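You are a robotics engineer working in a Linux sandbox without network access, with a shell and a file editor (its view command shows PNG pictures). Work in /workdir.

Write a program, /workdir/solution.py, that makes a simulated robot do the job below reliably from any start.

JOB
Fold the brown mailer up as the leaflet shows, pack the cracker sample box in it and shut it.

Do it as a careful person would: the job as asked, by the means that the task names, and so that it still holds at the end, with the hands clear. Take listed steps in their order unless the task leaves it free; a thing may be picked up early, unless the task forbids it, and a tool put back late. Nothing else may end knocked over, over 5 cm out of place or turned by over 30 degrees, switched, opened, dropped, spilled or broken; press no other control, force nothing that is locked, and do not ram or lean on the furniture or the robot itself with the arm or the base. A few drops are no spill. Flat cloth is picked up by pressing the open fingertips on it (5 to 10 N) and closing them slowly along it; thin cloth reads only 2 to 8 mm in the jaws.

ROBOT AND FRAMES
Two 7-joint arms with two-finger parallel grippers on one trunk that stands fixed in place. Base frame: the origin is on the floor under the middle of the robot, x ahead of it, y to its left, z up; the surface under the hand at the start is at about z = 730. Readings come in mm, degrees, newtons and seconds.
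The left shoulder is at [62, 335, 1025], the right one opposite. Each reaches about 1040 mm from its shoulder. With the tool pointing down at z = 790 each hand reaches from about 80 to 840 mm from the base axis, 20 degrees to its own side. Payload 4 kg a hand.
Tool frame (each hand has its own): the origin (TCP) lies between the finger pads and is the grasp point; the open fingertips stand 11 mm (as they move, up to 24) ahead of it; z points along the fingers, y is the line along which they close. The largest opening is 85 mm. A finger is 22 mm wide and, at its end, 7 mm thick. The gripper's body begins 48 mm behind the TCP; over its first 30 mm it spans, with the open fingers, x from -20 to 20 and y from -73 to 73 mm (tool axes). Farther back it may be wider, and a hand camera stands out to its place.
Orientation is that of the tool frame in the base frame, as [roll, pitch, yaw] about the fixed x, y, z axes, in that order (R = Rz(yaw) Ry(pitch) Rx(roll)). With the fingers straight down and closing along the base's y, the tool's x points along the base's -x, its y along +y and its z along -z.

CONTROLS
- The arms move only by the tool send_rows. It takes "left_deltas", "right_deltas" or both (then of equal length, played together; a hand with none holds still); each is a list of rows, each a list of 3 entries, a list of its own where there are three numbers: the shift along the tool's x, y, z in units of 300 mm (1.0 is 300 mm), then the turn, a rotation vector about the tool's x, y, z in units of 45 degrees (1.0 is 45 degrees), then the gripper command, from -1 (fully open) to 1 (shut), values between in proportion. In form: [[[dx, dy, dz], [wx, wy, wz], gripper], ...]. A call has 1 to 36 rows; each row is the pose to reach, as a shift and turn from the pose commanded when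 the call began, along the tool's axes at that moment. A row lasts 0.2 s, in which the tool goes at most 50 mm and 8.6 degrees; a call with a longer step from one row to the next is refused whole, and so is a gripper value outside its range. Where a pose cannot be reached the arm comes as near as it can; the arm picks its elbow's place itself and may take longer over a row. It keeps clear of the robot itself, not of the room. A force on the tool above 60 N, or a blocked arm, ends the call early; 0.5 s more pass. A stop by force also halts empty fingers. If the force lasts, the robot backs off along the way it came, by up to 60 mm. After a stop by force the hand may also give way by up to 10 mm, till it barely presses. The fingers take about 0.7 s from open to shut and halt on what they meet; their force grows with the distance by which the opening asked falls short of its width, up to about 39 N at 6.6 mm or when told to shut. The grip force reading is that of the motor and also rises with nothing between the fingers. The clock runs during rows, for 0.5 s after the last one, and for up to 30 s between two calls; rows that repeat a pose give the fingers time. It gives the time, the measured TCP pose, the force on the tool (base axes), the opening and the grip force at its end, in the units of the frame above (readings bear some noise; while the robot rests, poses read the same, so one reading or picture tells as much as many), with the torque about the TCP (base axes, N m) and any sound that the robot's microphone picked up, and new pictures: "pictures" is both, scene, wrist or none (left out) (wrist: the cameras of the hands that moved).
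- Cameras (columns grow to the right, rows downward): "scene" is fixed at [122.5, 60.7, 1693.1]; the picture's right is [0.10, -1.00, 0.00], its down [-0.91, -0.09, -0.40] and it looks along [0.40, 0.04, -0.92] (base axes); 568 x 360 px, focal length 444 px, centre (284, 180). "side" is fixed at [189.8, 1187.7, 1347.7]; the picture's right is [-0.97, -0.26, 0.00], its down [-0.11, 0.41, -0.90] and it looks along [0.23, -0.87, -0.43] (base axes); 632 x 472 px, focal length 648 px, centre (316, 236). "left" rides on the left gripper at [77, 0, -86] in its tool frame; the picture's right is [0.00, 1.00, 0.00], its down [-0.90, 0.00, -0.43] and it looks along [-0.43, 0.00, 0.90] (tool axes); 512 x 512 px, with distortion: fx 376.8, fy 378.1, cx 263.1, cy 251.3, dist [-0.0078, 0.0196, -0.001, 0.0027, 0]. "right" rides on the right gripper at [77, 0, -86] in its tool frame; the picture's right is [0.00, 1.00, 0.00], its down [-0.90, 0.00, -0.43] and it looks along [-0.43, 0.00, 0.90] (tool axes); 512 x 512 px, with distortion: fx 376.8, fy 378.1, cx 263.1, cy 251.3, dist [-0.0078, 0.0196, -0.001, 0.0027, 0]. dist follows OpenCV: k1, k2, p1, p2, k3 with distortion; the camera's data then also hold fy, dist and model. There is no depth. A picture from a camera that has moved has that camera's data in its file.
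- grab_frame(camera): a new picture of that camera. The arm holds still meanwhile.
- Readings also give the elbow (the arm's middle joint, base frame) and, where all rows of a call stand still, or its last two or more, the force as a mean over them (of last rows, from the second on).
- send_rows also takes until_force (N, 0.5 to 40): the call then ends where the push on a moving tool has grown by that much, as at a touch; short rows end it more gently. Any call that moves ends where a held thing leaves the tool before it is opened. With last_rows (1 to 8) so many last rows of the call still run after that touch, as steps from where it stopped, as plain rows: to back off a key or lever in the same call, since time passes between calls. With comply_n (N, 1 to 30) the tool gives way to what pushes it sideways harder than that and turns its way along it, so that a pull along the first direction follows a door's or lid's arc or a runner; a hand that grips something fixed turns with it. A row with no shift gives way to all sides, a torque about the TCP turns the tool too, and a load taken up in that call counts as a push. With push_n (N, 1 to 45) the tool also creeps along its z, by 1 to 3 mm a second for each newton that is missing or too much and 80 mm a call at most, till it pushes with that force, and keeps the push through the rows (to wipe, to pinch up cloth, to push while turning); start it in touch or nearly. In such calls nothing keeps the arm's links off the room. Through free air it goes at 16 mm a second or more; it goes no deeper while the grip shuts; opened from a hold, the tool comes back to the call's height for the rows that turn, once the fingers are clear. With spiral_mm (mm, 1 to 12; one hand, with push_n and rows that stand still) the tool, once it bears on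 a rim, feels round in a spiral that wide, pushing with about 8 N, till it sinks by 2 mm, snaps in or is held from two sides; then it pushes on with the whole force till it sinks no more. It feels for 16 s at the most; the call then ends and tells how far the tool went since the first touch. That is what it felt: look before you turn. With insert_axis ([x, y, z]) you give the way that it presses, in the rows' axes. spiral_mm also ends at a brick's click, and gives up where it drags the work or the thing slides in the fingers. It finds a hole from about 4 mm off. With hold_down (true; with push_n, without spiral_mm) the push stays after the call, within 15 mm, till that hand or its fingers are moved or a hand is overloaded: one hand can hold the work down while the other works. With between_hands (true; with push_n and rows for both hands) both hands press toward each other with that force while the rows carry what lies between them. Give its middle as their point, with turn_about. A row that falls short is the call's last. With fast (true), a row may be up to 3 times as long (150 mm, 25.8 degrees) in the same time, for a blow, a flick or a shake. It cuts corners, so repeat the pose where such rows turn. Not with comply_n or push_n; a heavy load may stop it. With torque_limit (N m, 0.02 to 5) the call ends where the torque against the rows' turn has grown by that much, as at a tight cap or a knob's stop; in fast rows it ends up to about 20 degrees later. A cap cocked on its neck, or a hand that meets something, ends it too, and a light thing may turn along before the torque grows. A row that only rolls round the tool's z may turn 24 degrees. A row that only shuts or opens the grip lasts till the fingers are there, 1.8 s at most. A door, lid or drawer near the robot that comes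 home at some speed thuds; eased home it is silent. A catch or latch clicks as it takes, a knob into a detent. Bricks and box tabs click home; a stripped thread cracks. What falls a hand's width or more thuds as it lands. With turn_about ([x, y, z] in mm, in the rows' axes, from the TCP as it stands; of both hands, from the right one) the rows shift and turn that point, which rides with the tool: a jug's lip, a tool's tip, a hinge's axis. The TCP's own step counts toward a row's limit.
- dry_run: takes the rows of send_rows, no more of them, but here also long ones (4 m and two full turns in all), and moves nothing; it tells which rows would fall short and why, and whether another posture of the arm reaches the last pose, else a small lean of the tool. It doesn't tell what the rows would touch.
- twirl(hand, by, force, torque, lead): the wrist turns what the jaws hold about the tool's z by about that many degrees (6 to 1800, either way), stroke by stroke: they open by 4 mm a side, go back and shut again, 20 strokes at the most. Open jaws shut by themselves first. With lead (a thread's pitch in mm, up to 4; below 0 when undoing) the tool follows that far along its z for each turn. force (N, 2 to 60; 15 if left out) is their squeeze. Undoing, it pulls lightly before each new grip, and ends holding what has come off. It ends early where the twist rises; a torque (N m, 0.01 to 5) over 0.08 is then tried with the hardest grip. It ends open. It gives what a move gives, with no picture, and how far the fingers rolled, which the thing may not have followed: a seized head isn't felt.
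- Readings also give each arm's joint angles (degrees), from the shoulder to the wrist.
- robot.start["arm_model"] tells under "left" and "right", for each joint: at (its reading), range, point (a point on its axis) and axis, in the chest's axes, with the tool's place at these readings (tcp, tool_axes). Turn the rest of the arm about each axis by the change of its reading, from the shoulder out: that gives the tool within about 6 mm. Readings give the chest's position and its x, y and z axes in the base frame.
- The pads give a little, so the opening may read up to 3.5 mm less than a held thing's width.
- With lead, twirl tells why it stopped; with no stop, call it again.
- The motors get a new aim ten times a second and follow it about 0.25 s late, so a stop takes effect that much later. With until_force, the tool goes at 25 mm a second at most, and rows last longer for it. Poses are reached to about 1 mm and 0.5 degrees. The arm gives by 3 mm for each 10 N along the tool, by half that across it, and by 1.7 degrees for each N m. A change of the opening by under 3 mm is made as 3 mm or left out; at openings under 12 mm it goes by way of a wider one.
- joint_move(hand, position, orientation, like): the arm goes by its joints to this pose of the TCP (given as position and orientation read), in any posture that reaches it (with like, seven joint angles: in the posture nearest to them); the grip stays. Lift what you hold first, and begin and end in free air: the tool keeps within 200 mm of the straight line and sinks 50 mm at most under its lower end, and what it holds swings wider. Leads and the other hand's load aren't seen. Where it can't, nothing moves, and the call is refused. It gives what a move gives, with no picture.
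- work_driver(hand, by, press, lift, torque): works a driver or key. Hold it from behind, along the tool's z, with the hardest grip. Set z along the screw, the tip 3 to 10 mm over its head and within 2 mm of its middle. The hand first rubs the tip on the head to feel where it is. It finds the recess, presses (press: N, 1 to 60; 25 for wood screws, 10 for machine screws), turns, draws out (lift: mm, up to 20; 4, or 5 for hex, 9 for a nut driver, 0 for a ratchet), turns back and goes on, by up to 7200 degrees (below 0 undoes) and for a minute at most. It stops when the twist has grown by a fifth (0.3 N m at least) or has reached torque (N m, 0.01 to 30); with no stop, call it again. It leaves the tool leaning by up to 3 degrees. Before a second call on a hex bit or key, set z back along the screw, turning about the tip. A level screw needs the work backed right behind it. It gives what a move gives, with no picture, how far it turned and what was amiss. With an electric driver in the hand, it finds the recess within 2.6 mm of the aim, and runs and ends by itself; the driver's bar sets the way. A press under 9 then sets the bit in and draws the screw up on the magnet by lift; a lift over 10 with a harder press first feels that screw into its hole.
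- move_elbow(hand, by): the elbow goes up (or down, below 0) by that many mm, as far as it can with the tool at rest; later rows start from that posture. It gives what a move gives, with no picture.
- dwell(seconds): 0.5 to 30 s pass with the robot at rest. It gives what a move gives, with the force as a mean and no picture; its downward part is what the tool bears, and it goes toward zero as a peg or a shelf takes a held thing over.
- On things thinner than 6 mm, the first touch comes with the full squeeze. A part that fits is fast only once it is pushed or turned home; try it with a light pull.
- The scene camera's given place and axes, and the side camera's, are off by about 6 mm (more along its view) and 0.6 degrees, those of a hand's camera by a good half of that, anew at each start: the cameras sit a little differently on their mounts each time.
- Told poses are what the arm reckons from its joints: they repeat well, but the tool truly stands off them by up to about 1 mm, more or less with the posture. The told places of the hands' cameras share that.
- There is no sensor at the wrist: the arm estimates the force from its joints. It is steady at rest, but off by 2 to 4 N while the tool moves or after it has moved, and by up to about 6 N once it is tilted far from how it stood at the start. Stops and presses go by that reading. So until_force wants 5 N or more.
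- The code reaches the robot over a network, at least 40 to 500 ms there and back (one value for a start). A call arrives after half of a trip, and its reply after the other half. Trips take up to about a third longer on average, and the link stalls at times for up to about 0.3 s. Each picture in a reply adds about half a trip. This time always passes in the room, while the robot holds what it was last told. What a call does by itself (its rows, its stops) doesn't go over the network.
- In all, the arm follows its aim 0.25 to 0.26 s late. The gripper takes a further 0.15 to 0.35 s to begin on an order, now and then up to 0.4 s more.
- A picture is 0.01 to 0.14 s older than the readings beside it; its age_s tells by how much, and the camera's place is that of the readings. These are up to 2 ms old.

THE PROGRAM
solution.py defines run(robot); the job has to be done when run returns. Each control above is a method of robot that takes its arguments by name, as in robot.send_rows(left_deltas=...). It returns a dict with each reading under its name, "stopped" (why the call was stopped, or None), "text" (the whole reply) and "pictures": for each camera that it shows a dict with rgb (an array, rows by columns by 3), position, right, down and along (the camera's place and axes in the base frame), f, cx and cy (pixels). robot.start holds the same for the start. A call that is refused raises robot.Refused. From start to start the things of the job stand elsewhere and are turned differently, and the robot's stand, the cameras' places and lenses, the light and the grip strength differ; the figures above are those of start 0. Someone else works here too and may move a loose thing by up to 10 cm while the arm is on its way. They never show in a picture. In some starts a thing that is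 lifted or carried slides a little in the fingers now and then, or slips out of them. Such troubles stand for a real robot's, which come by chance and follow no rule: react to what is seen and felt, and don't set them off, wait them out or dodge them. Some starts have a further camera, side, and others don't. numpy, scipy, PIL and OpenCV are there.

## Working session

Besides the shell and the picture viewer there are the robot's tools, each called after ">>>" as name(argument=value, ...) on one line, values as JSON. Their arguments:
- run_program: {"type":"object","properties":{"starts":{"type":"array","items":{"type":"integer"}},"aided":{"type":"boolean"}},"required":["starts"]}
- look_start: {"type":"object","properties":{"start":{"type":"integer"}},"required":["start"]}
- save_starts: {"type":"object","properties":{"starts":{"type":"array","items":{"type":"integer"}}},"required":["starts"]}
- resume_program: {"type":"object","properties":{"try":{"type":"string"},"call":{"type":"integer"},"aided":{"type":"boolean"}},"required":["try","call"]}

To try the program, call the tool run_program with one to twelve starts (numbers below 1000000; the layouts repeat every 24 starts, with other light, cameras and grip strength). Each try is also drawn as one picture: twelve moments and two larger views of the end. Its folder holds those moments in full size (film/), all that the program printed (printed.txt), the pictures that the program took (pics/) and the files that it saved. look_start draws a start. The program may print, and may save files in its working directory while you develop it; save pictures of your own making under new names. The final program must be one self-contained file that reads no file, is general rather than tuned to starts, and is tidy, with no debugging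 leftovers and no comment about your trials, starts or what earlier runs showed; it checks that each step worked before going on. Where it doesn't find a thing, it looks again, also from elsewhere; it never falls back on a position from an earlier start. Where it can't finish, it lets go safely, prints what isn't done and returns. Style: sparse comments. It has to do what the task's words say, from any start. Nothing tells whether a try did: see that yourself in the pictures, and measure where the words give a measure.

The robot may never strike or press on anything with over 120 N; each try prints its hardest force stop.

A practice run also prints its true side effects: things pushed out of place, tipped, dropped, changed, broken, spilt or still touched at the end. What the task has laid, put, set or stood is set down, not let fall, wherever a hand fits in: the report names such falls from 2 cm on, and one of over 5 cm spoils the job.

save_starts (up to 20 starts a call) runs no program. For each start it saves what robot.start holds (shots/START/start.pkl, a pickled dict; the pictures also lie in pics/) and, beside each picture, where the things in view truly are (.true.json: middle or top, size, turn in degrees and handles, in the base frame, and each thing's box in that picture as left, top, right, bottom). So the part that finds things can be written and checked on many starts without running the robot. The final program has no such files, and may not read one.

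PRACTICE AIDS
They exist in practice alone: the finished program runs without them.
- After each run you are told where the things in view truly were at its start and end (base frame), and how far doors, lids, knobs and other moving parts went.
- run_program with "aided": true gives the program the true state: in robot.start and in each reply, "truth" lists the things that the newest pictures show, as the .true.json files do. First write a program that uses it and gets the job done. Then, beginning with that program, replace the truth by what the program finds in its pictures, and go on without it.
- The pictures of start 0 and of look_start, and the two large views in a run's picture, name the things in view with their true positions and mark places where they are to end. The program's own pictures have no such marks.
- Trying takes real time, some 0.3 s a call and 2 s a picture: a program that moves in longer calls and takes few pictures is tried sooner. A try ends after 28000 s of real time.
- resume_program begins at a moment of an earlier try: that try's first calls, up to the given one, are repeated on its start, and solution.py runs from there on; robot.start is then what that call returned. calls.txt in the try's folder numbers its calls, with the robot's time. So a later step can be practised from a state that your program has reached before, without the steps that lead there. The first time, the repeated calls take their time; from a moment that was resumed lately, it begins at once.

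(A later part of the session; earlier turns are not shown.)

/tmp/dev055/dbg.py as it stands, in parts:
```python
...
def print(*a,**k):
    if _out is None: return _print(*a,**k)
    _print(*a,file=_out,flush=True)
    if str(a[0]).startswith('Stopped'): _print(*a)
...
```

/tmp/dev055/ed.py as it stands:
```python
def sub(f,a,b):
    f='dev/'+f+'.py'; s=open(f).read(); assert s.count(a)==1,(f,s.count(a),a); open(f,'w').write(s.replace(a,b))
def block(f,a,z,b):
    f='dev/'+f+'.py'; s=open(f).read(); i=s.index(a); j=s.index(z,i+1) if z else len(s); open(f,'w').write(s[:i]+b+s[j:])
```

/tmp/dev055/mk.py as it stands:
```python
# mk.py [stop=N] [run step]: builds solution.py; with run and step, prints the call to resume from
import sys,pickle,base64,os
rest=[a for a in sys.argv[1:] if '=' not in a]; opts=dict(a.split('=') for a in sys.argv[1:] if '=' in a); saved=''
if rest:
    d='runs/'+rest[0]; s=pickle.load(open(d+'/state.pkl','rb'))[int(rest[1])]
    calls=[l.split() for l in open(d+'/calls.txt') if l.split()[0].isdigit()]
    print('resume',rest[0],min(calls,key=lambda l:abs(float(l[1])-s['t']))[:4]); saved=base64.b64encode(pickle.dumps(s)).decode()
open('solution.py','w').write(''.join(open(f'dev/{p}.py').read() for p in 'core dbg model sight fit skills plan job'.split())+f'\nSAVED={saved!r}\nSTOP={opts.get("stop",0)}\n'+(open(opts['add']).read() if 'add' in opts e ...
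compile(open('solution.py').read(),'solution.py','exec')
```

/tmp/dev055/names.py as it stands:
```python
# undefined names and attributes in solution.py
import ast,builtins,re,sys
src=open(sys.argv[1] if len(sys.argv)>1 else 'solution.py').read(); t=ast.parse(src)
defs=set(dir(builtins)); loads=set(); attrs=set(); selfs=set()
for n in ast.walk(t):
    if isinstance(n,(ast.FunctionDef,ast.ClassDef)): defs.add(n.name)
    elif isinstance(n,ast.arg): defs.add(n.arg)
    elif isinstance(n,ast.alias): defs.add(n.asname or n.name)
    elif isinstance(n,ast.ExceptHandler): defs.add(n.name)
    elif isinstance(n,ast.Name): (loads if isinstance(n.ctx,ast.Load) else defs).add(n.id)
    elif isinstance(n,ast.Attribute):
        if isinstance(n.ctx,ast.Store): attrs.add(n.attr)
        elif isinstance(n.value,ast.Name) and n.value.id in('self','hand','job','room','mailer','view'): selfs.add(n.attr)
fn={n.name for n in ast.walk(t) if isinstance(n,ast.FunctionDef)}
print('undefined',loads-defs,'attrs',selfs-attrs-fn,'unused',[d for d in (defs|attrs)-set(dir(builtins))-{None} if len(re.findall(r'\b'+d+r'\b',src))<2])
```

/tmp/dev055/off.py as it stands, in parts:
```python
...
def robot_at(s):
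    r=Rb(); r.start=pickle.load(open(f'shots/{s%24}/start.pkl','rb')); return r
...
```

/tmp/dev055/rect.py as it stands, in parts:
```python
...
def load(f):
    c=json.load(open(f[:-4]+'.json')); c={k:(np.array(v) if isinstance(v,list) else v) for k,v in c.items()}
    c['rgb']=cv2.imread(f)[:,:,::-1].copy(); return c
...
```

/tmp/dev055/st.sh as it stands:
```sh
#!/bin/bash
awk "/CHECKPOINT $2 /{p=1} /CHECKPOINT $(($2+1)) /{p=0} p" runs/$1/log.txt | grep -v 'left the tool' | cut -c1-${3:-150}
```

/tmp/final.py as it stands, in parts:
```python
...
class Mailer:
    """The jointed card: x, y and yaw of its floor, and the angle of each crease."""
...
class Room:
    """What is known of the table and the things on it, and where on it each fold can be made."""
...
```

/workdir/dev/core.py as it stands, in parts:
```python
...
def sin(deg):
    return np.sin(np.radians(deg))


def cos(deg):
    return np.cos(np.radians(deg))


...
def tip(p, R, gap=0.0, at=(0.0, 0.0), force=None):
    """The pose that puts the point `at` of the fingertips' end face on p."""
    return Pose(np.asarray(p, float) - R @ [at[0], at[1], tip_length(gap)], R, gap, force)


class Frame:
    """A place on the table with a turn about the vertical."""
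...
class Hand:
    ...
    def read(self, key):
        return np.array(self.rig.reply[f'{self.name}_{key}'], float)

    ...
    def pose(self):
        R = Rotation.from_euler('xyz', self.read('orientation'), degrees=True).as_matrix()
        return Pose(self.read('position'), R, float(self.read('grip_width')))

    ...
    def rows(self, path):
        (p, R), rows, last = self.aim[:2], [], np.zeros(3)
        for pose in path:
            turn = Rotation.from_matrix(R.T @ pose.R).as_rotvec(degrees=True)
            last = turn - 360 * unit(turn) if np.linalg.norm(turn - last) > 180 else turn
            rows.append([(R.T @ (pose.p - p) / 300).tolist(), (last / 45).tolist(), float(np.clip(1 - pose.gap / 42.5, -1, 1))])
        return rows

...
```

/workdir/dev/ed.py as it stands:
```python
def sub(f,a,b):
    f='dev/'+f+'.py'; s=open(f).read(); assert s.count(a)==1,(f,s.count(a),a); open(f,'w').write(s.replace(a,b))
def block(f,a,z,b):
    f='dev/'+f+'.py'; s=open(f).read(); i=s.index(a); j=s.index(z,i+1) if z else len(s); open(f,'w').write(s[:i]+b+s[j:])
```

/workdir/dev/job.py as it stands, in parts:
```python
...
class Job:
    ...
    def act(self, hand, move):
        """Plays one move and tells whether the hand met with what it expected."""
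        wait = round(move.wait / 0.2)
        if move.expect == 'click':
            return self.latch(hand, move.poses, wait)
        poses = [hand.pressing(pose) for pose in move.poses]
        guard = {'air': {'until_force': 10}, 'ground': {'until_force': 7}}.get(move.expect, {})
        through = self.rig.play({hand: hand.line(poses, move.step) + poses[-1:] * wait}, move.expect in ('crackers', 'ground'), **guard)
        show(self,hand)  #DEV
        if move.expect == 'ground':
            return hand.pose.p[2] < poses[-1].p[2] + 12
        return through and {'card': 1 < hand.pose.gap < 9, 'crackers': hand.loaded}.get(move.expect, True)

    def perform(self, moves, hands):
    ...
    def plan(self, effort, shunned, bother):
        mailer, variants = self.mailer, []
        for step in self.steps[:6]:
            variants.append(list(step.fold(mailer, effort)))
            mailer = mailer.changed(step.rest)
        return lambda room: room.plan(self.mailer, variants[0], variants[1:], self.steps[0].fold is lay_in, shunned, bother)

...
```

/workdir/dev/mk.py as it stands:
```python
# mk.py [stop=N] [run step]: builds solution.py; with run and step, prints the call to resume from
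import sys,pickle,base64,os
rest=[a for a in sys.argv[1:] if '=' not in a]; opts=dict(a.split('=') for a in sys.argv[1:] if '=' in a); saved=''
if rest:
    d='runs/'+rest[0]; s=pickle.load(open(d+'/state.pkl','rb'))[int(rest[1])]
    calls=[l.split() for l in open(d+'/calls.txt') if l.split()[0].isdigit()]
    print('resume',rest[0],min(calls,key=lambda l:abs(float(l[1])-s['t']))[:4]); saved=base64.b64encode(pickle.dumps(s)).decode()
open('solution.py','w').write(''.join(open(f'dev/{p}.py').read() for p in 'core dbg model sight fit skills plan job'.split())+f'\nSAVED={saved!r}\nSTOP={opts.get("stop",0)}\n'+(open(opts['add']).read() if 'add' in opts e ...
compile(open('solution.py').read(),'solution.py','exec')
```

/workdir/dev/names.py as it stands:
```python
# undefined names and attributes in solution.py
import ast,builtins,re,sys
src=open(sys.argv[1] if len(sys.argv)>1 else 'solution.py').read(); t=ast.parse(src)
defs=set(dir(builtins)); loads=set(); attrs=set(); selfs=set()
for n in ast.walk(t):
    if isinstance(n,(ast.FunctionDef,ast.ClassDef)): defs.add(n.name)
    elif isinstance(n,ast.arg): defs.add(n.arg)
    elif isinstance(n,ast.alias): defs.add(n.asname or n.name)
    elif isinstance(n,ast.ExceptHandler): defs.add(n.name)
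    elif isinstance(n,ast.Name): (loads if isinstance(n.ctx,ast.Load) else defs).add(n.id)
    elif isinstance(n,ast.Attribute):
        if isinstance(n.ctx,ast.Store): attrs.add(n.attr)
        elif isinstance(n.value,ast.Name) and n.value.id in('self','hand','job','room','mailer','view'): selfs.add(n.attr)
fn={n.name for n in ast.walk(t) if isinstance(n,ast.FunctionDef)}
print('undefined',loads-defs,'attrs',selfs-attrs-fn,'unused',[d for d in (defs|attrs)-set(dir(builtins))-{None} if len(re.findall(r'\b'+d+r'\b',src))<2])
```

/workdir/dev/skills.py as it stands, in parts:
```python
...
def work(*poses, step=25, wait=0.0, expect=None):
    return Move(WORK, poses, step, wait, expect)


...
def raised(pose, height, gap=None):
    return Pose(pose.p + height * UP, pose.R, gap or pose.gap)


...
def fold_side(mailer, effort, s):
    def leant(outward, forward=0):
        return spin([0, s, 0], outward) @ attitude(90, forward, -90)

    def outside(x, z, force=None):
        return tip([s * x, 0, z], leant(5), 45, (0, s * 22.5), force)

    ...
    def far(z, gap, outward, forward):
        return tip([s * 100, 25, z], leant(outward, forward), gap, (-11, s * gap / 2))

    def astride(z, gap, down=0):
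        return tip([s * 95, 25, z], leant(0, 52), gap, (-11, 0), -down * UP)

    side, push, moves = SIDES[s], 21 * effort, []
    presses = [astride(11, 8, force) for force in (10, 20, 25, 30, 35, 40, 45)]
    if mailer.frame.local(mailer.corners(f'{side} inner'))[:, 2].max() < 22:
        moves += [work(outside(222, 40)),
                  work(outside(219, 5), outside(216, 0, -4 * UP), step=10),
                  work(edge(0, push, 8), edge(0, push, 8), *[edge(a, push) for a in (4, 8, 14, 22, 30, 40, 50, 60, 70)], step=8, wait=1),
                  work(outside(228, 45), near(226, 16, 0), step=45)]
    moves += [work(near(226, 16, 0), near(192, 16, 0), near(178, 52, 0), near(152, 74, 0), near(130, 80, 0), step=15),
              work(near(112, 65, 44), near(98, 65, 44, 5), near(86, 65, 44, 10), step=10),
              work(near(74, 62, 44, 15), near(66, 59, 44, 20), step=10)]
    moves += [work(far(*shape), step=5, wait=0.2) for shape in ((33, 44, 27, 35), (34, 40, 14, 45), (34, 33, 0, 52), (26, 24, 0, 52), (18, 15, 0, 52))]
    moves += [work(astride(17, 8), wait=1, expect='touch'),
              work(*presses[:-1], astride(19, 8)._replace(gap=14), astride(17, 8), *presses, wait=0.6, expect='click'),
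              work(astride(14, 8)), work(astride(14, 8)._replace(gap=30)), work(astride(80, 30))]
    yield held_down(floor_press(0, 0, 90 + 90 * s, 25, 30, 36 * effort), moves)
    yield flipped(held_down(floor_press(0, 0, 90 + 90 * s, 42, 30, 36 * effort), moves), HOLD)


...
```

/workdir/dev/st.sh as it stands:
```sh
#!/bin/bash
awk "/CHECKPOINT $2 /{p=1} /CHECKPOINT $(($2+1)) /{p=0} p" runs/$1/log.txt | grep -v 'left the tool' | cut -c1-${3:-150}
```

```bash
cd /workdir && python3 - <<'E'
exec(open('dev/ed.py').read())
sub('skills','''    def outside(x, z, force=None):
        return tip([s * x, 0, z], leant(5)''','''    def ear(end, wall, gap):
        return tip([s * 95, end * (61.4 + 24 * cos(wall) - 32 * sin(wall)), 1.3 + 24 * sin(wall) + 32 * cos(wall)],
                   leant(0, 10 + end * (wall - 78)), gap)

    def outside(x, z, force=None):
        return tip([s * x, 0, z], leant(5)''')
sub('skills','''[:, 2].max() < 22:
        moves += [work(outside(222, 40)),
''','''[:, 2].max() < 22:
        # The ear of a sagging wall stands too high to roll over, so that wall is first drawn upright by it.
        for end, wall in (-1, mailer['front']), (1, mailer['back']):
            if wall < 78:
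                moves += [work(raised(ear(end, wall, 44), 45), ear(end, wall, 44)), work(ear(end, wall, 0), wait=0.4),
                          work(*[ear(end, a, 0) for a in np.linspace(wall, 92, 6)], wait=1),
                          work(raised(ear(end, 92, 0), 0, 30), wait=0.4), work(raised(ear(end, 92, 0), 50, 30), outside(180, 70))]
        moves += [work(outside(222, 40)),
''')
sub('job','''        if move.expect == 'ground':
            return hand.pose.p[2] < poses[-1].p[2] + 12
        return through and {'card': 1 < hand.pose.gap < 9, 'crackers': hand.loaded}.get(move.expect, True)
''','''        above = hand.pose.p[2] - move.poses[-1].p[2]
        if move.expect == 'ground':
            return above < 12
        return through and {'card': 1 < hand.pose.gap < 9, 'crackers': hand.loaded, 'touch': above < 29}.get(move.expect, True)
''')
E
python3 - <<'E'
import glob,re
# tip height at the 'touch' of each side fold
H=[]
for f in sorted(glob.glob('/workdir/runs/05[3-6]_start*/log.txt')):
    st=-1;rows=[]
    for l in open(f):
        if l.startswith('CHECKPOINT'): st=int(l.split()[1])
        if l.startswith('PLAN'): rows=[]; hand=l.split()[-2][0]; mv=l.split()[-1]!='0'
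        m=re.match(r' +\d+s (.) \S+ \S+ (\S+) d(\d+) g([\d.]+)/',l)
        if m and m[1]==hand: rows.append((int(m[2]),float(m[4])))
        if l.startswith('MEASURE') and st in(5,6) and not mv:
            i=[k for k,r in enumerate(rows) if r[1]<1]
            if i and len(rows)>i[-1]+8: H.append(rows[i[-1]+8])
print(sorted(H)[-10:],sorted(H)[:2])
E
python3 dev/mk.py stop=7 056_start366 5
```

```text
[(34, 10.8), (34, 16.3), (34, 17.9), (36, 22.1), (38, 23.0), (42, 20.0), (42, 20.4), (47, 32.0), (57, 30.9), (60, 32.8)] [(26, 9.6), (27, 10.4)]
resume 056_start366 ['175', '370.0', 's', 'send_rows']
```

>>> resume_program(try="056_start366", call=175, aided=true)

```text
start 366: the program ran to its end; ended at 469 s after 51 calls; force stops 0; side effects: none; picture: runs/057_start366/film.png
truly, at the start (base frame, mm): brown mailer middle [328.0, 171.0, 731.0], turned -97.0 degrees; cracker sample box middle [387.0, -169.0, 744.0], turned 165.0 degrees; brown mailer inside top [332.0, 170.0, 733.0], turned -97.0 degrees; brown mailer right lid wing middle [491.0, 45.0, 731.0], turned to 0.0 degrees (shut 90.0, open 0.0); brown mailer right back ear middle [400.0, 39.0, 731.0], turned to 0.0 degrees (shut 90.0, open 0.0); brown mailer right inner wall middle [307.0, -12.0, 731.0], turned to 0.0 degrees (shut 90.0, open 0.0); brown mailer right wall top middle [310.0, 17.0, 731.0], turned to 0.0 degrees (shut 90.0, open 0.0); brown mailer right outer wall middle [313.0, 46.0, 731.0], turned to 0.0 degrees (shut 90.0, open 0.0); brown mailer lid middle [501.0, 151.0, 731.0], turned to -0.0 degrees (shut 90.0, open 0.0); brown mailer back wall middle [415.0, 160.0, 731.0], turned to -0.0 degrees (shut 90.0, open 0.0); brown mailer left lid wing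 middle [515.0, 256.0, 731.0], turned to 0.0 degrees (shut 90.0, open 0.0); brown mailer left back ear middle [428.0, 282.0, 731.0], turned to 0.0 degrees (shut 90.0, open 0.0); brown mailer tuck flap middle [583.0, 141.0, 731.0], turned to -0.0 degrees (shut 90.0, open 0.0); brown mailer left inner wall middle [349.0, 354.0, 731.0], turned to 0.0 degrees (shut 90.0, open 0.0); brown mailer left wall top middle [345.0, 324.0, 731.0], turned to 0.0 degrees (shut 90.0, open 0.0); brown mailer left outer wall middle [342.0, 295.0, 731.0], turned to 0.0 degrees (shut 90.0, open 0.0)
truly, at the end (base frame, mm): brown mailer middle [445.0, 157.0, 732.0], turned 85.0 degrees; cracker sample box middle [387.0, -169.0, 744.0], turned 165.0 degrees; brown mailer inside top [441.0, 157.0, 733.0], turned 85.0 degrees; brown mailer left front ear middle [495.0, 30.0, 757.0], turned to 5.8 degrees (shut 90.0, open 0.0); brown mailer left inner wall middle [430.0, -27.0, 733.0], turned to 1.3 degrees (shut 90.0, open 0.0); brown mailer left wall top middle [433.0, 2.0, 732.0], turned to 1.3 degrees (shut 90.0, open 0.0); brown mailer left outer wall middle [435.0, 32.0, 732.0], turned to -0.1 degrees (shut 90.0, open 0.0); brown mailer left back ear middle [349.0, 42.0, 732.0], turned to 0.0 degrees (shut 90.0, open 0.0); brown mailer front wall middle [508.0, 151.0, 758.0], turned to 87.2 degrees (shut 90.0, open 0.0); brown mailer left lid wing middle [261.0, 65.0, 732.0], turned to 0.0 degrees (shut 90.0, open 0.0); brown mailer back wall middle [357.0, 164.0, 732.0], turned to 0.2 degrees (shut 90.0, open 0.0); brown mailer right front ear middle [530.0, 269.0, 756.0], turned to -26.3 degrees (shut 90.0, open 0.0); brown mailer right inner wall middle [461.0, 340.0, 733.0],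 turned to 0.0 degrees (shut 90.0, open 0.0); brown mailer right wall top middle [458.0, 311.0, 732.0], turned to 0.7 degrees (shut 90.0, open 0.0); brown mailer right back ear middle [369.0, 285.0, 732.0], turned to 0.8 degrees (shut 90.0, open 0.0); brown mailer right outer wall middle [456.0, 281.0, 732.0], turned to 0.7 degrees (shut 90.0, open 0.0)
truly, parts that move: brown mailer right lid wing turns from 90 (shut) to 0 (open) degrees: 0 at the start, 0 to 1.4 on the way, 1.4 at the end; brown mailer right back ear turns from 90 (shut) to 0 (open) degrees: 0 at the start, 0 to 0.8 on the way, 0.8 at the end; brown mailer right inner wall turns from 90 (shut) to 0 (open) degrees: 0 at the start, 0 to 0 on the way, 0 at the end; brown mailer right wall top turns from 90 (shut) to 0 (open) degrees: 0 at the start, 0 to 0.8 on the way, 0.7 at the end; brown mailer right outer wall turns from 90 (shut) to 0 (open) degrees: 0 at the start, 0 to 0.8 on the way, 0.7 at the end; brown mailer lid turns from 90 (shut) to 0 (open) degrees: -0 at the start, -1.2 to 0.1 on the way, -0.3 at the end; brown mailer back wall turns from 90 (shut) to 0 (open) degrees: -0 at the start, -0 to 0.4 on the way, 0.2 at the end; brown mailer left lid wing turns from 90 (shut) to 0 (open) degrees: 0 at the start, 0 to 0 on the way, 0 at the end
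Stopped: could not roll the right wall over and lock it. Not done: roll the right wall over and lock it, roll the left wall over and lock it, pack the cracker box, bend the right wing in, bend the left wing in, bend the tuck flap in, shut the lid.
```

```bash
cd /workdir && grep -h -B5 -A9 ' 57 d[0-9]* g30.9/' runs/05[3-6]*/log.txt | cut -c1-140; ls runs | tail -1; dev/st.sh $(ls runs | tail -1) 5 140 | tail -n +9
```

```text
  452s r 82 34 51 d3 g42.8/1 F 0 0 2 | rbe=96 ro=83 | -6 1 0 
  454s r 78 33 55 d9 g40.8/3 F -2 0 9 | B=75 rbe=103 ro=88 | -6 1 0 
  455s r 75 32 59 d18 g37.7/14 F -7 1 14 | rbe=106 ro=90 rt=3 ri=103 | -6 1 0 
  457s r 77 32 59 d26 g33.3/22 F -7 -1 22 | B=77 rt=0 ri=107 | -6 1 0 
  458s r 78 32 59 d34 g31.6/22 F -7 -2 31 | rbe=103 ri=110 | -5 1 1 
  461s r 82 32 57 d32 g30.9/24 F -6 -2 30 | B=79 rbe=94 ro=87 ri=116 | -5 0 1 
   >> stopped in row 2 (right hand): the held thing left the tool; the commanded pose is now the measured one
  465s r 90 32 23 d12 g10.5/7 F 13 -7 15 | B=84 rbe=90 ro=90 rt=57 ri=120 | -4 1 0 
  468s r 90 32 22 d20 g9.2/14 F 13 -7 23 | rt=61 | -4 1 0 
  470s r 90 32 21 d23 g9.5/14 F 11 -5 27 | rt=65 ri=114 | -4 1 0 
  472s r 90 32 20 d26 g9.9/15 F 11 -6 31 | rt=73 ri=107 | -4 1 0 
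   >> heard: click, click
  474s r 90 32 19 d30 g9.9/15 F 10 -4 33 | B=88 rt=80 ri=100 | -4 1 0 
   >> stopped in row 2 (right hand): the held thing left the tool; the commanded pose is now the measured one
  476s r 90 33 21 d5 g9.5/4 F 9 -3 2 |  | -4 1 1 
057_start366
  402s l 1 -63 141 d62 g35.1/0 F -1 1 -1 |  | 0 0 0  cr 387 -169 744 165 0
  405s l 1 -62 84 d62 g35.1/0 F 0 -1 2 |  | 0 0 0 
  406s l 1 -62 79 d63 g0.0/32 F 1 -1 2 |  | 0 0 0 
ABORT at 2 card False
MEASURE 416s [445.  156.6  85.2] 0.74 err 0.4 -0.2 0.1 lfe=6(83) lbe=0(83) rfe=-26(83) rbe=1(83) ro=1 ri=0
  crackers [ 370.5 -162.1  161. ] 0.35 err [ 2.7 -2.4 -4. ] 0
PLAN roll the right wall over and lock it try 0 strain 2.69 [460. 210.  50.] left 1
CHECK 427s [445.4 156.9  85.3] 0.57 err 0.1 0.2 0.0 
  429s l 1 -61 141 d62 g34.7/0 F -1 -1 1 |  | 0 0 0 
  432s l 1 -62 84 d62 g34.7/0 F -2 -2 2 |  | 0 0 0 
  433s l 1 -62 78 d62 g0.0/34 F -1 -1 0 |  | 0 0 0 
ABORT at 2 card False
MEASURE 442s [444.9 156.4  85.2] 0.74 err 0.6 -0.3 0.1 lfe=6(83) lbe=0(83) rfe=-26(83) rbe=1(83) ro=1 ri=0
  crackers [ 372.  -162.6  161. ] 0.35 err [ 1.1 -2.3 -4. ] 0
PLAN roll the right wall over and lock it try 0 strain 2.88 [460. 210.  50.] left 1
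CHECK 453s [445.3 156.8  85.3] 0.58 err 0.2 0.1 0.0 
  455s l 1 -62 141 d62 g34.7/0 F -1 -2 3 |  | 1 0 0 
  458s l 1 -62 83 d61 g34.7/0 F 0 -1 1 |  | 1 0 0 
  460s l 0 -62 77 d61 g0.0/34 F 0 -1 2 |  | 1 0 0 
ABORT at 2 card False
MEASURE 468s [444.9 156.6  85.2] 0.74 err 0.4 -0.2 0.1 lfe=6(83) lbe=0(83) rfe=-26(83) rbe=1(83) ro=1 ri=0
  crackers [ 371.5 -163.1  161. ] 0.35 err [ 1.5 -1.7 -4. ] 0
PLAN roll the right wall over and lock it try 0 strain 3.09 [460. 210.  50.] left 1
Stopped: could not roll the right wall over and lock it. Not done: roll the right wall over and lock it, roll the left wall over and lock it
CPU 18.522748747 261 MB
```

```bash
cd /workdir && python3 dev/mk.py && python3 dev/names.py && export OMP_NUM_THREADS=1 OPENBLAS_NUM_THREADS=1 && python3 - <<'E'
exec(open('dev/off.py').read())
s=pickle.load(open('runs/056_start366/state.pkl','rb'))[5]; J=Job(robot_at(366)); e,l,c=s['room']; J.room=Room(J.hands,e,Frame(*l),Frame(*c)); J.steps=J.steps[5:]
for F,B in((87,80),(87,68),(73,68)):
    J.mailer=Mailer(s['mailer']|dict(x=489.5,y=60,yaw=-70,front=F,back=B)); p=J.plan(1,[],.15)(J.room); print(F,B,p.strain,len(p.moves),p.route)
E
```

```text
undefined set() attrs {'min'} unused ['__getitem__']
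87 80 0.02454153539758903 21 []
87 68 0.02454153539758903 26 []
73 68 0.02454153539758903 31 []
```

>>> run_program(starts=[606,624,651,691,718,741,764,778,807,827], aided=true)

```text
start 606: the program ran to its end; ended at 907 s after 456 calls; force stops 0; side effects: none; picture: runs/058_start606/film.png
truly, at the start (base frame, mm): brown mailer middle [328.0, 171.0, 731.0], turned -97.0 degrees; cracker sample box middle [387.0, -169.0, 744.0], turned 165.0 degrees; brown mailer inside top [332.0, 170.0, 733.0], turned -97.0 degrees; brown mailer left lid wing middle [515.0, 256.0, 731.0], turned to 0.0 degrees (shut 90.0, open 0.0); brown mailer left back ear middle [428.0, 282.0, 731.0], turned to 0.0 degrees (shut 90.0, open 0.0); brown mailer left wall top middle [345.0, 324.0, 731.0], turned to 0.0 degrees (shut 90.0, open 0.0); brown mailer lid middle [501.0, 151.0, 731.0], turned to -0.0 degrees (shut 90.0, open 0.0); brown mailer left outer wall middle [342.0, 295.0, 731.0], turned to 0.0 degrees (shut 90.0, open 0.0); brown mailer left inner wall middle [349.0, 354.0, 731.0], turned to 0.0 degrees (shut 90.0, open 0.0); brown mailer right inner wall middle [307.0, -12.0, 731.0], turned to 0.0 degrees (shut 90.0, open 0.0); brown mailer back wall middle [415.0, 161.0, 731.0], turned to -0.0 degrees (shut 90.0, open 0.0); brown mailer right wall top middle [310.0, 17.0, 731.0], turned to 0.0 degrees (shut 90.0, open 0.0); brown mailer right back ear middle [400.0, 39.0, 731.0], turned to 0.0 degrees (shut 90.0, open 0.0); brown mailer right outer wall middle [313.0, 46.0, 731.0], turned to 0.0 degrees (shut 90.0, open 0.0); brown mailer tuck flap middle [583.0, 141.0, 731.0], turned to -0.0 degrees (shut 90.0, open 0.0); brown mailer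 right lid wing middle [491.0, 45.0, 731.0], turned to 0.0 degrees (shut 90.0, open 0.0)
truly, at the end (base frame, mm): brown mailer middle [519.0, 155.0, 731.0], turned 140.0 degrees; cracker sample box middle [511.0, 162.0, 747.0], turned -36.0 degrees; brown mailer inside top [517.0, 152.0, 733.0], turned 140.0 degrees; brown mailer right wall top middle [446.0, 216.0, 785.0], turned to 84.0 degrees (shut 90.0, open 0.0); brown mailer right front ear middle [468.0, 242.0, 757.0], turned to 89.5 degrees (shut 90.0, open 0.0); brown mailer right lid wing middle [454.0, 210.0, 763.0], turned to 93.1 degrees (shut 90.0, open 0.0); brown mailer right outer wall middle [443.0, 218.0, 758.0], turned to 89.5 degrees (shut 90.0, open 0.0); brown mailer right inner wall middle [449.0, 213.0, 759.0], turned to 95.2 degrees (shut 90.0, open 0.0); brown mailer lid middle [519.0, 154.0, 782.0], turned to 90.8 degrees (shut 90.0, open 0.0); brown mailer right back ear middle [424.0, 190.0, 756.0], turned to 89.6 degrees (shut 90.0, open 0.0); brown mailer front wall middle [559.0, 202.0, 758.0], turned to 89.1 degrees (shut 90.0, open 0.0); brown mailer tuck flap middle [557.0, 200.0, 757.0], turned to 88.7 degrees (shut 90.0, open 0.0); brown mailer left wall top middle [592.0, 94.0, 785.0], turned to 79.5 degrees (shut 90.0, open 0.0); brown mailer left back ear middle [570.0, 68.0, 756.0], turned to 89.6 degrees (shut 90.0, open 0.0); brown mailer back wall middle [480.0, 108.0, 758.0], turned to 91.4 degrees (shut 90.0, open 0.0); brown mailer left lid wing middle [586.0, 100.0, 763.0], turned to 93.5 degrees (shut 90.0, open 0.0)
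truly, parts that move: brown mailer left lid wing turns from 90 (shut) to 0 (open) degrees: 0 at the start, 0 to 162.2 on the way, 93.5 at the end; brown mailer left back ear turns from 90 (shut) to 0 (open) degrees: 0 at the start, -64.6 to 147.8 on the way, 89.6 at the end; brown mailer left wall top turns from 90 (shut) to 0 (open) degrees: 0 at the start, 0 to 81.3 on the way, 79.5 at the end; brown mailer lid turns from 90 (shut) to 0 (open) degrees: -0 at the start, -68.2 to 90.8 on the way, 90.8 at the end; brown mailer left outer wall turns from 90 (shut) to 0 (open) degrees: 0 at the start, 0 to 90.6 on the way, 89.6 at the end; brown mailer left inner wall turns from 90 (shut) to 0 (open) degrees: 0 at the start, 0 to 138.8 on the way, 99.6 at the end; brown mailer right inner wall turns from 90 (shut) to 0 (open) degrees: 0 at the start, 0 to 134.2 on the way, 95.2 at the end; brown mailer back wall turns from 90 (shut) to 0 (open) degrees: -0 at the start, -0 to 156.7 on the way, 91.4 at the end

start 624: the program ran to its end; ended at 1009 s after 484 calls; force stops 0; side effects: none; picture: runs/058_start624/film.png
truly, at the start (base frame, mm): brown mailer middle [466.0, 148.0, 731.0], turned 38.0 degrees; cracker sample box middle [438.0, -148.0, 744.0], turned 147.0 degrees; brown mailer inside top [464.0, 151.0, 733.0], turned 38.0 degrees; brown mailer right back ear middle [509.0, 292.0, 731.0], turned to 0.0 degrees (shut 90.0, open 0.0); brown mailer right lid wing middle [441.0, 353.0, 731.0], turned to 0.0 degrees (shut 90.0, open 0.0); brown mailer right inner wall middle [611.0, 262.0, 731.0], turned to 0.0 degrees (shut 90.0, open 0.0); brown mailer right wall top middle [588.0, 244.0, 731.0], turned to 0.0 degrees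 (shut 90.0, open 0.0); brown mailer right outer wall middle [565.0, 225.0, 731.0], turned to 0.0 degrees (shut 90.0, open 0.0); brown mailer back wall middle [412.0, 218.0, 731.0], turned to -0.0 degrees (shut 90.0, open 0.0); brown mailer lid middle [358.0, 285.0, 731.0], turned to -0.0 degrees (shut 90.0, open 0.0); brown mailer right front ear middle [616.0, 155.0, 731.0], turned to -0.0 degrees (shut 90.0, open 0.0); brown mailer tuck flap middle [307.0, 351.0, 731.0], turned to -0.0 degrees (shut 90.0, open 0.0); brown mailer left front ear middle [424.0, 5.0, 731.0], turned to -0.0 degrees (shut 90.0, open 0.0); brown mailer front wall middle [520.0, 79.0, 731.0], turned to 0.0 degrees (shut 90.0, open 0.0); brown mailer left wall top middle [344.0, 53.0, 731.0], turned to 0.0 degrees (shut 90.0, open 0.0); brown mailer left outer wall middle [368.0, 71.0, 731.0], turned to 0.0 degrees (shut 90.0, open 0.0)
truly, at the end (base frame, mm): brown mailer middle [492.0, 63.0, 731.0], turned 130.0 degrees; cracker sample box middle [482.0, 77.0, 747.0], turned -50.0 degrees; brown mailer inside top [489.0, 61.0, 733.0], turned 130.0 degrees; brown mailer right wall top middle [430.0, 136.0, 785.0], turned to 78.5 degrees (shut 90.0, open 0.0); brown mailer right front ear middle [457.0, 158.0, 757.0], turned to 89.5 degrees (shut 90.0, open 0.0); brown mailer right lid wing middle [437.0, 129.0, 763.0], turned to 96.4 degrees (shut 90.0, open 0.0); brown mailer right inner wall middle [432.0, 133.0, 760.0], turned to 100.6 degrees (shut 90.0, open 0.0); brown mailer right outer wall middle [428.0, 138.0, 758.0], turned to 89.6 degrees (shut 90.0, open 0.0); brown mailer left wall top middle [553.0, -9.0, 785.0], turned to 78.8 degrees (shut 90.0, open 0.0); brown mailer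 lid middle [491.0, 63.0, 782.0], turned to 90.8 degrees (shut 90.0, open 0.0); brown mailer right back ear middle [404.0, 114.0, 756.0], turned to 89.6 degrees (shut 90.0, open 0.0); brown mailer left back ear middle [527.0, -31.0, 756.0], turned to 89.6 degrees (shut 90.0, open 0.0); brown mailer front wall middle [539.0, 103.0, 758.0], turned to 89.1 degrees (shut 90.0, open 0.0); brown mailer tuck flap middle [537.0, 101.0, 757.0], turned to 88.7 degrees (shut 90.0, open 0.0); brown mailer left lid wing middle [548.0, -1.0, 763.0], turned to 94.1 degrees (shut 90.0, open 0.0); brown mailer back wall middle [445.0, 24.0, 758.0], turned to 91.4 degrees (shut 90.0, open 0.0)
truly, parts that move: brown mailer right back ear turns from 90 (shut) to 0 (open) degrees: 0 at the start, -62.5 to 146.2 on the way, 89.6 at the end; brown mailer right lid wing turns from 90 (shut) to 0 (open) degrees: 0 at the start, -0.4 to 167.4 on the way, 96.4 at the end; brown mailer right inner wall turns from 90 (shut) to 0 (open) degrees: 0 at the start, 0 to 135.7 on the way, 100.6 at the end; brown mailer right wall top turns from 90 (shut) to 0 (open) degrees: 0 at the start, 0 to 80.3 on the way, 78.5 at the end; brown mailer right outer wall turns from 90 (shut) to 0 (open) degrees: 0 at the start, 0 to 90.5 on the way, 89.6 at the end; brown mailer back wall turns from 90 (shut) to 0 (open) degrees: -0 at the start, -0 to 156.1 on the way, 91.4 at the end; brown mailer lid turns from 90 (shut) to 0 (open) degrees: -0 at the start, -66.8 to 90.8 on the way, 90.8 at the end; brown mailer right front ear turns from 90 (shut) to 0 (open) degrees: -0 at the start, -54.7 to 149 on the way, 89.5 at the end

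start 651: the program ran to its end; ended at 1003 s after 434 calls; force stops 0; side effects: none; picture: runs/058_start651/film.png
truly, at the start (base frame, mm): brown mailer middle [573.0, 223.0, 731.0], turned 6.0 degrees; cracker sample box middle [415.0, 1.0, 744.0], turned -88.0 degrees; brown mailer inside top [572.0, 227.0, 733.0], turned 6.0 degrees; brown mailer left lid wing middle [447.0, 387.0, 731.0], turned to 0.0 degrees (shut 90.0, open 0.0); brown mailer left back ear middle [442.0, 296.0, 731.0], turned to 0.0 degrees (shut 90.0, open 0.0); brown mailer lid middle [553.0, 397.0, 731.0], turned to -0.0 degrees (shut 90.0, open 0.0); brown mailer back wall middle [563.0, 311.0, 731.0], turned to -0.0 degrees (shut 90.0, open 0.0); brown mailer left front ear middle [461.0, 124.0, 731.0], turned to -0.0 degrees (shut 90.0, open 0.0); brown mailer tuck flap middle [544.0, 479.0, 731.0], turned to 0.0 degrees (shut 90.0, open 0.0); brown mailer left outer wall middle [448.0, 209.0, 731.0], turned to 0.0 degrees (shut 90.0, open 0.0); brown mailer left wall top middle [419.0, 206.0, 731.0], turned to 0.0 degrees (shut 90.0, open 0.0); brown mailer left inner wall middle [390.0, 203.0, 731.0], turned to 0.0 degrees (shut 90.0, open 0.0); brown mailer right lid wing middle [659.0, 411.0, 731.0], turned to 0.0 degrees (shut 90.0, open 0.0); brown mailer right back ear middle [684.0, 323.0, 731.0], turned to 0.0 degrees (shut 90.0, open 0.0); brown mailer front wall middle [582.0, 136.0, 731.0], turned to 0.0 degrees (shut 90.0, open 0.0); brown mailer right outer wall middle [697.0, 237.0, 731.0], turned to 0.0 degrees (shut 90.0, open 0.0)
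truly, at the end (base frame, mm): brown mailer middle [489.0, 63.0, 731.0], turned 130.0 degrees; cracker sample box middle [502.0, 47.0, 747.0], turned 129.0 degrees; brown mailer inside top [486.0, 60.0, 733.0], turned 130.0 degrees; brown mailer right wall top middle [428.0, 136.0, 785.0], turned to 78.6 degrees (shut 90.0, open 0.0); brown mailer right front ear middle [455.0, 158.0, 757.0], turned to 89.5 degrees (shut 90.0, open 0.0); brown mailer right lid wing middle [435.0, 129.0, 763.0], turned to 96.5 degrees (shut 90.0, open 0.0); brown mailer right inner wall middle [430.0, 133.0, 760.0], turned to 100.5 degrees (shut 90.0, open 0.0); brown mailer right outer wall middle [426.0, 139.0, 758.0], turned to 89.6 degrees (shut 90.0, open 0.0); brown mailer left wall top middle [550.0, -10.0, 785.0], turned to 79.3 degrees (shut 90.0, open 0.0); brown mailer lid middle [489.0, 63.0, 782.0], turned to 90.9 degrees (shut 90.0, open 0.0); brown mailer right back ear middle [402.0, 115.0, 756.0], turned to 89.6 degrees (shut 90.0, open 0.0); brown mailer left back ear middle [524.0, -32.0, 756.0], turned to 89.6 degrees (shut 90.0, open 0.0); brown mailer front wall middle [537.0, 103.0, 758.0], turned to 89.1 degrees (shut 90.0, open 0.0); brown mailer tuck flap middle [534.0, 101.0, 757.0], turned to 88.7 degrees (shut 90.0, open 0.0); brown mailer left lid wing middle [544.0, -2.0, 763.0], turned to 96.3 degrees (shut 90.0, open 0.0); brown mailer left inner wall middle [547.0, -7.0, 760.0], turned to 99.8 degrees (shut 90.0, open 0.0)
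truly, parts that move: brown mailer left lid wing turns from 90 (shut) to 0 (open) degrees: 0 at the start, 0 to 165.8 on the way, 96.3 at the end; brown mailer left back ear turns from 90 (shut) to 0 (open) degrees: 0 at the start, -60.7 to 144.6 on the way, 89.6 at the end; brown mailer lid turns from 90 (shut) to 0 (open) degrees: -0 at the start, -66.3 to 90.9 on the way, 90.9 at the end; brown mailer back wall turns from 90 (shut) to 0 (open) degrees: -0 at the start, -0 to 155.7 on the way, 91.3 at the end; brown mailer left front ear turns from 90 (shut) to 0 (open) degrees: -0 at the start, -53.9 to 147.6 on the way, 89.5 at the end; brown mailer tuck flap turns from 90 (shut) to 0 (open) degrees: 0 at the start, -8.7 to 143.7 on the way, 88.7 at the end; brown mailer left outer wall turns from 90 (shut) to 0 (open) degrees: 0 at the start, 0 to 90.6 on the way, 89.6 at the end; brown mailer left wall top turns from 90 (shut) to 0 (open) degrees: 0 at the start, 0 to 81.1 on the way, 79.3 at the end

start 691: the program ran to its end; ended at 1070 s after 513 calls; force stops 0; side effects: none; picture: runs/058_start691/film.png
truly, at the start (base frame, mm): brown mailer middle [582.0, 226.0, 731.0], turned -148.0 degrees; cracker sample box middle [448.0, -77.0, 744.0], turned -21.0 degrees; brown mailer inside top [585.0, 223.0, 733.0], turned -148.0 degrees; brown mailer right lid wing middle [587.0, 20.0, 731.0], turned to 0.0 degrees (shut 90.0, open 0.0); brown mailer left front ear middle [639.0, 364.0, 731.0], turned to -0.0 degrees (shut 90.0, open 0.0); brown mailer front wall middle [536.0, 300.0, 731.0], turned to 0.0 degrees (shut 90.0, open 0.0); brown mailer right back ear middle [525.0, 87.0, 731.0], turned to 0.0 degrees (shut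 90.0, open 0.0); brown mailer tuck flap middle [720.0, 8.0, 731.0], turned to -0.0 degrees (shut 90.0, open 0.0); brown mailer lid middle [675.0, 78.0, 731.0], turned to -0.0 degrees (shut 90.0, open 0.0); brown mailer left outer wall middle [688.0, 293.0, 731.0], turned to 0.0 degrees (shut 90.0, open 0.0); mailer leaflet middle [846.0, -104.0, 863.0], turned -138.0 degrees; brown mailer left wall top middle [713.0, 308.0, 731.0], turned to 0.0 degrees (shut 90.0, open 0.0); brown mailer right front ear middle [433.0, 234.0, 731.0], turned to -0.0 degrees (shut 90.0, open 0.0); brown mailer left inner wall middle [738.0, 324.0, 731.0], turned to 0.0 degrees (shut 90.0, open 0.0); brown mailer right inner wall middle [427.0, 128.0, 731.0], turned to 0.0 degrees (shut 90.0, open 0.0); brown mailer right wall top middle [451.0, 143.0, 731.0], turned to 0.0 degrees (shut 90.0, open 0.0)
truly, at the end (base frame, mm): brown mailer middle [489.0, 64.0, 731.0], turned 129.0 degrees; cracker sample box middle [504.0, 52.0, 747.0], turned 130.0 degrees; brown mailer inside top [486.0, 62.0, 733.0], turned 129.0 degrees; brown mailer right wall top middle [429.0, 138.0, 785.0], turned to 82.8 degrees (shut 90.0, open 0.0); brown mailer right front ear middle [456.0, 160.0, 757.0], turned to 89.5 degrees (shut 90.0, open 0.0); brown mailer right lid wing middle [436.0, 131.0, 763.0], turned to 93.9 degrees (shut 90.0, open 0.0); brown mailer right outer wall middle [427.0, 141.0, 758.0], turned to 89.5 degrees (shut 90.0, open 0.0); brown mailer right inner wall middle [432.0, 135.0, 759.0], turned to 96.4 degrees (shut 90.0, open 0.0); brown mailer left wall top middle [549.0, -10.0, 785.0], turned to 78.4 degrees (shut 90.0, open 0.0); brown mailer lid middle [489.0, 64.0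, 782.0], turned to 90.8 degrees (shut 90.0, open 0.0); brown mailer right back ear middle [403.0, 117.0, 756.0], turned to 89.6 degrees (shut 90.0, open 0.0); brown mailer left back ear middle [523.0, -31.0, 756.0], turned to 89.6 degrees (shut 90.0, open 0.0); brown mailer front wall middle [537.0, 103.0, 758.0], turned to 89.1 degrees (shut 90.0, open 0.0); brown mailer tuck flap middle [535.0, 101.0, 757.0], turned to 88.7 degrees (shut 90.0, open 0.0); brown mailer left lid wing middle [544.0, -2.0, 763.0], turned to 93.0 degrees (shut 90.0, open 0.0); brown mailer left inner wall middle [547.0, -7.0, 760.0], turned to 100.6 degrees (shut 90.0, open 0.0)
truly, parts that move: brown mailer right lid wing turns from 90 (shut) to 0 (open) degrees: 0 at the start, -0.9 to 162.6 on the way, 93.9 at the end; brown mailer left front ear turns from 90 (shut) to 0 (open) degrees: -0 at the start, -53.7 to 152.9 on the way, 89.5 at the end; brown mailer front wall turns from 90 (shut) to 0 (open) degrees: 0 at the start, 0 to 153.3 on the way, 89.1 at the end; brown mailer right back ear turns from 90 (shut) to 0 (open) degrees: 0 at the start, -39.2 to 139.8 on the way, 89.6 at the end; brown mailer tuck flap turns from 90 (shut) to 0 (open) degrees: -0 at the start, -8.4 to 143.3 on the way, 88.7 at the end; brown mailer lid turns from 90 (shut) to 0 (open) degrees: -0 at the start, -58 to 90.8 on the way, 90.8 at the end; brown mailer left outer wall turns from 90 (shut) to 0 (open) degrees: 0 at the start, 0 to 90.6 on the way, 89.6 at the end; brown mailer left wall top turns from 90 (shut) to 0 (open) degrees: 0 at the start, 0 to 80.3 on the way, 78.4 at the end

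start 718: the program ran to its end; ended at 988 s after 433 calls; force stops 0; side effects: none; picture: runs/058_start718/film.png
truly, at the start (base frame, mm): brown mailer middle [586.0, 89.0, 731.0], turned -131.0 degrees; cracker sample box middle [509.0, -197.0, 744.0], turned -123.0 degrees; brown mailer inside top [589.0, 86.0, 733.0], turned -131.0 degrees; brown mailer front wall middle [520.0, 146.0, 731.0], turned to 0.0 degrees (shut 90.0, open 0.0); brown mailer left front ear middle [600.0, 238.0, 731.0], turned to -0.0 degrees (shut 90.0, open 0.0); brown mailer left outer wall middle [668.0, 183.0, 731.0], turned to 0.0 degrees (shut 90.0, open 0.0); brown mailer right front ear middle [441.0, 53.0, 731.0], turned to -0.0 degrees (shut 90.0, open 0.0); brown mailer left wall top middle [687.0, 206.0, 731.0], turned to 0.0 degrees (shut 90.0, open 0.0); brown mailer right inner wall middle [466.0, -51.0, 731.0], turned to 0.0 degrees (shut 90.0, open 0.0); brown mailer right back ear middle [572.0, -61.0, 731.0], turned to 0.0 degrees (shut 90.0, open 0.0); brown mailer left inner wall middle [707.0, 228.0, 731.0], turned to 0.0 degrees (shut 90.0, open 0.0); brown mailer right lid wing middle [650.0, -107.0, 731.0], turned to 0.0 degrees (shut 90.0, open 0.0); brown mailer right wall top middle [485.0, -29.0, 731.0], turned to 0.0 degrees (shut 90.0, open 0.0); brown mailer right outer wall middle [504.0, -6.0, 731.0], turned to 0.0 degrees (shut 90.0, open 0.0); brown mailer left back ear middle [732.0, 124.0, 731.0], turned to 0.0 degrees (shut 90.0, open 0.0); brown mailer back wall middle [653.0, 31.0, 731.0], turned to -0.0 degrees (shut 90.0, open 0.0)
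truly, at the end (base frame, mm): brown mailer middle [493.0, -59.0, 731.0], turned 49.0 degrees; cracker sample box middle [483.0, -72.0, 747.0], turned 47.0 degrees; brown mailer inside top [490.0, -57.0, 733.0], turned 49.0 degrees; brown mailer left wall top middle [431.0, -131.0, 785.0], turned to 78.4 degrees (shut 90.0, open 0.0); brown mailer left front ear middle [457.0, -154.0, 757.0], turned to 89.5 degrees (shut 90.0, open 0.0); brown mailer left lid wing middle [437.0, -125.0, 763.0], turned to 91.4 degrees (shut 90.0, open 0.0); brown mailer left inner wall middle [433.0, -128.0, 760.0], turned to 100.6 degrees (shut 90.0, open 0.0); brown mailer left outer wall middle [429.0, -134.0, 758.0], turned to 89.6 degrees (shut 90.0, open 0.0); brown mailer right wall top middle [555.0, 13.0, 785.0], turned to 83.6 degrees (shut 90.0, open 0.0); brown mailer lid middle [493.0, -59.0, 782.0], turned to 90.8 degrees (shut 90.0, open 0.0); brown mailer left back ear middle [405.0, -109.0, 756.0], turned to 89.6 degrees (shut 90.0, open 0.0); brown mailer right back ear middle [529.0, 35.0, 756.0], turned to 89.6 degrees (shut 90.0, open 0.0); brown mailer front wall middle [540.0, -100.0, 758.0], turned to 89.1 degrees (shut 90.0, open 0.0); brown mailer tuck flap middle [538.0, -98.0, 757.0], turned to 88.7 degrees (shut 90.0, open 0.0); brown mailer right lid wing middle [549.0, 5.0, 763.0], turned to 94.0 degrees (shut 90.0, open 0.0); brown mailer back wall middle [447.0, -19.0, 758.0], turned to 91.4 degrees (shut 90.0, open 0.0)
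truly, parts that move: brown mailer front wall turns from 90 (shut) to 0 (open) degrees: 0 at the start, 0 to 150 on the way, 89.1 at the end; brown mailer left front ear turns from 90 (shut) to 0 (open) degrees: -0 at the start, -41.2 to 148.6 on the way, 89.5 at the end; brown mailer left outer wall turns from 90 (shut) to 0 (open) degrees: 0 at the start, 0 to 90.6 on the way, 89.6 at the end; brown mailer right front ear turns from 90 (shut) to 0 (open) degrees: -0 at the start, -41.2 to 155.9 on the way, 89.5 at the end; brown mailer left wall top turns from 90 (shut) to 0 (open) degrees: 0 at the start, 0 to 80.3 on the way, 78.4 at the end; brown mailer right inner wall turns from 90 (shut) to 0 (open) degrees: 0 at the start, 0 to 127.9 on the way, 95.6 at the end; brown mailer right back ear turns from 90 (shut) to 0 (open) degrees: 0 at the start, -32.2 to 140.6 on the way, 89.6 at the end; brown mailer left inner wall turns from 90 (shut) to 0 (open) degrees: 0 at the start, 0 to 140.3 on the way, 100.6 at the end

start 741: the program ran to its end; ended at 1066 s after 483 calls; force stops 0; side effects: none; picture: runs/058_start741/film.png
truly, at the start (base frame, mm): brown mailer middle [619.0, 154.0, 731.0], turned -115.0 degrees; cracker sample box middle [584.0, -157.0, 744.0], turned 109.0 degrees; brown mailer inside top [623.0, 152.0, 733.0], turned -115.0 degrees; brown mailer front wall middle [540.0, 191.0, 731.0], turned to 0.0 degrees (shut 90.0, open 0.0); brown mailer left front ear middle [592.0, 301.0, 731.0], turned to -0.0 degrees (shut 90.0, open 0.0); brown mailer right inner wall middle [542.0, -13.0, 731.0], turned to 0.0 degrees (shut 90.0, open 0.0); brown mailer right wall top middle [555.0, 13.0, 731.0], turned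 to 0.0 degrees (shut 90.0, open 0.0); brown mailer right front ear middle [490.0, 79.0, 731.0], turned to -0.0 degrees (shut 90.0, open 0.0); brown mailer right outer wall middle [567.0, 40.0, 731.0], turned to 0.0 degrees (shut 90.0, open 0.0); brown mailer left outer wall middle [672.0, 268.0, 731.0], turned to 0.0 degrees (shut 90.0, open 0.0); brown mailer left wall top middle [684.0, 295.0, 731.0], turned to 0.0 degrees (shut 90.0, open 0.0); brown mailer right back ear middle [647.0, 7.0, 731.0], turned to 0.0 degrees (shut 90.0, open 0.0); brown mailer left inner wall middle [696.0, 321.0, 731.0], turned to 0.0 degrees (shut 90.0, open 0.0); brown mailer back wall middle [700.0, 117.0, 731.0], turned to -0.0 degrees (shut 90.0, open 0.0); brown mailer left back ear middle [749.0, 229.0, 731.0], turned to 0.0 degrees (shut 90.0, open 0.0); brown mailer right lid wing middle [735.0, -16.0, 731.0], turned to 0.0 degrees (shut 90.0, open 0.0)
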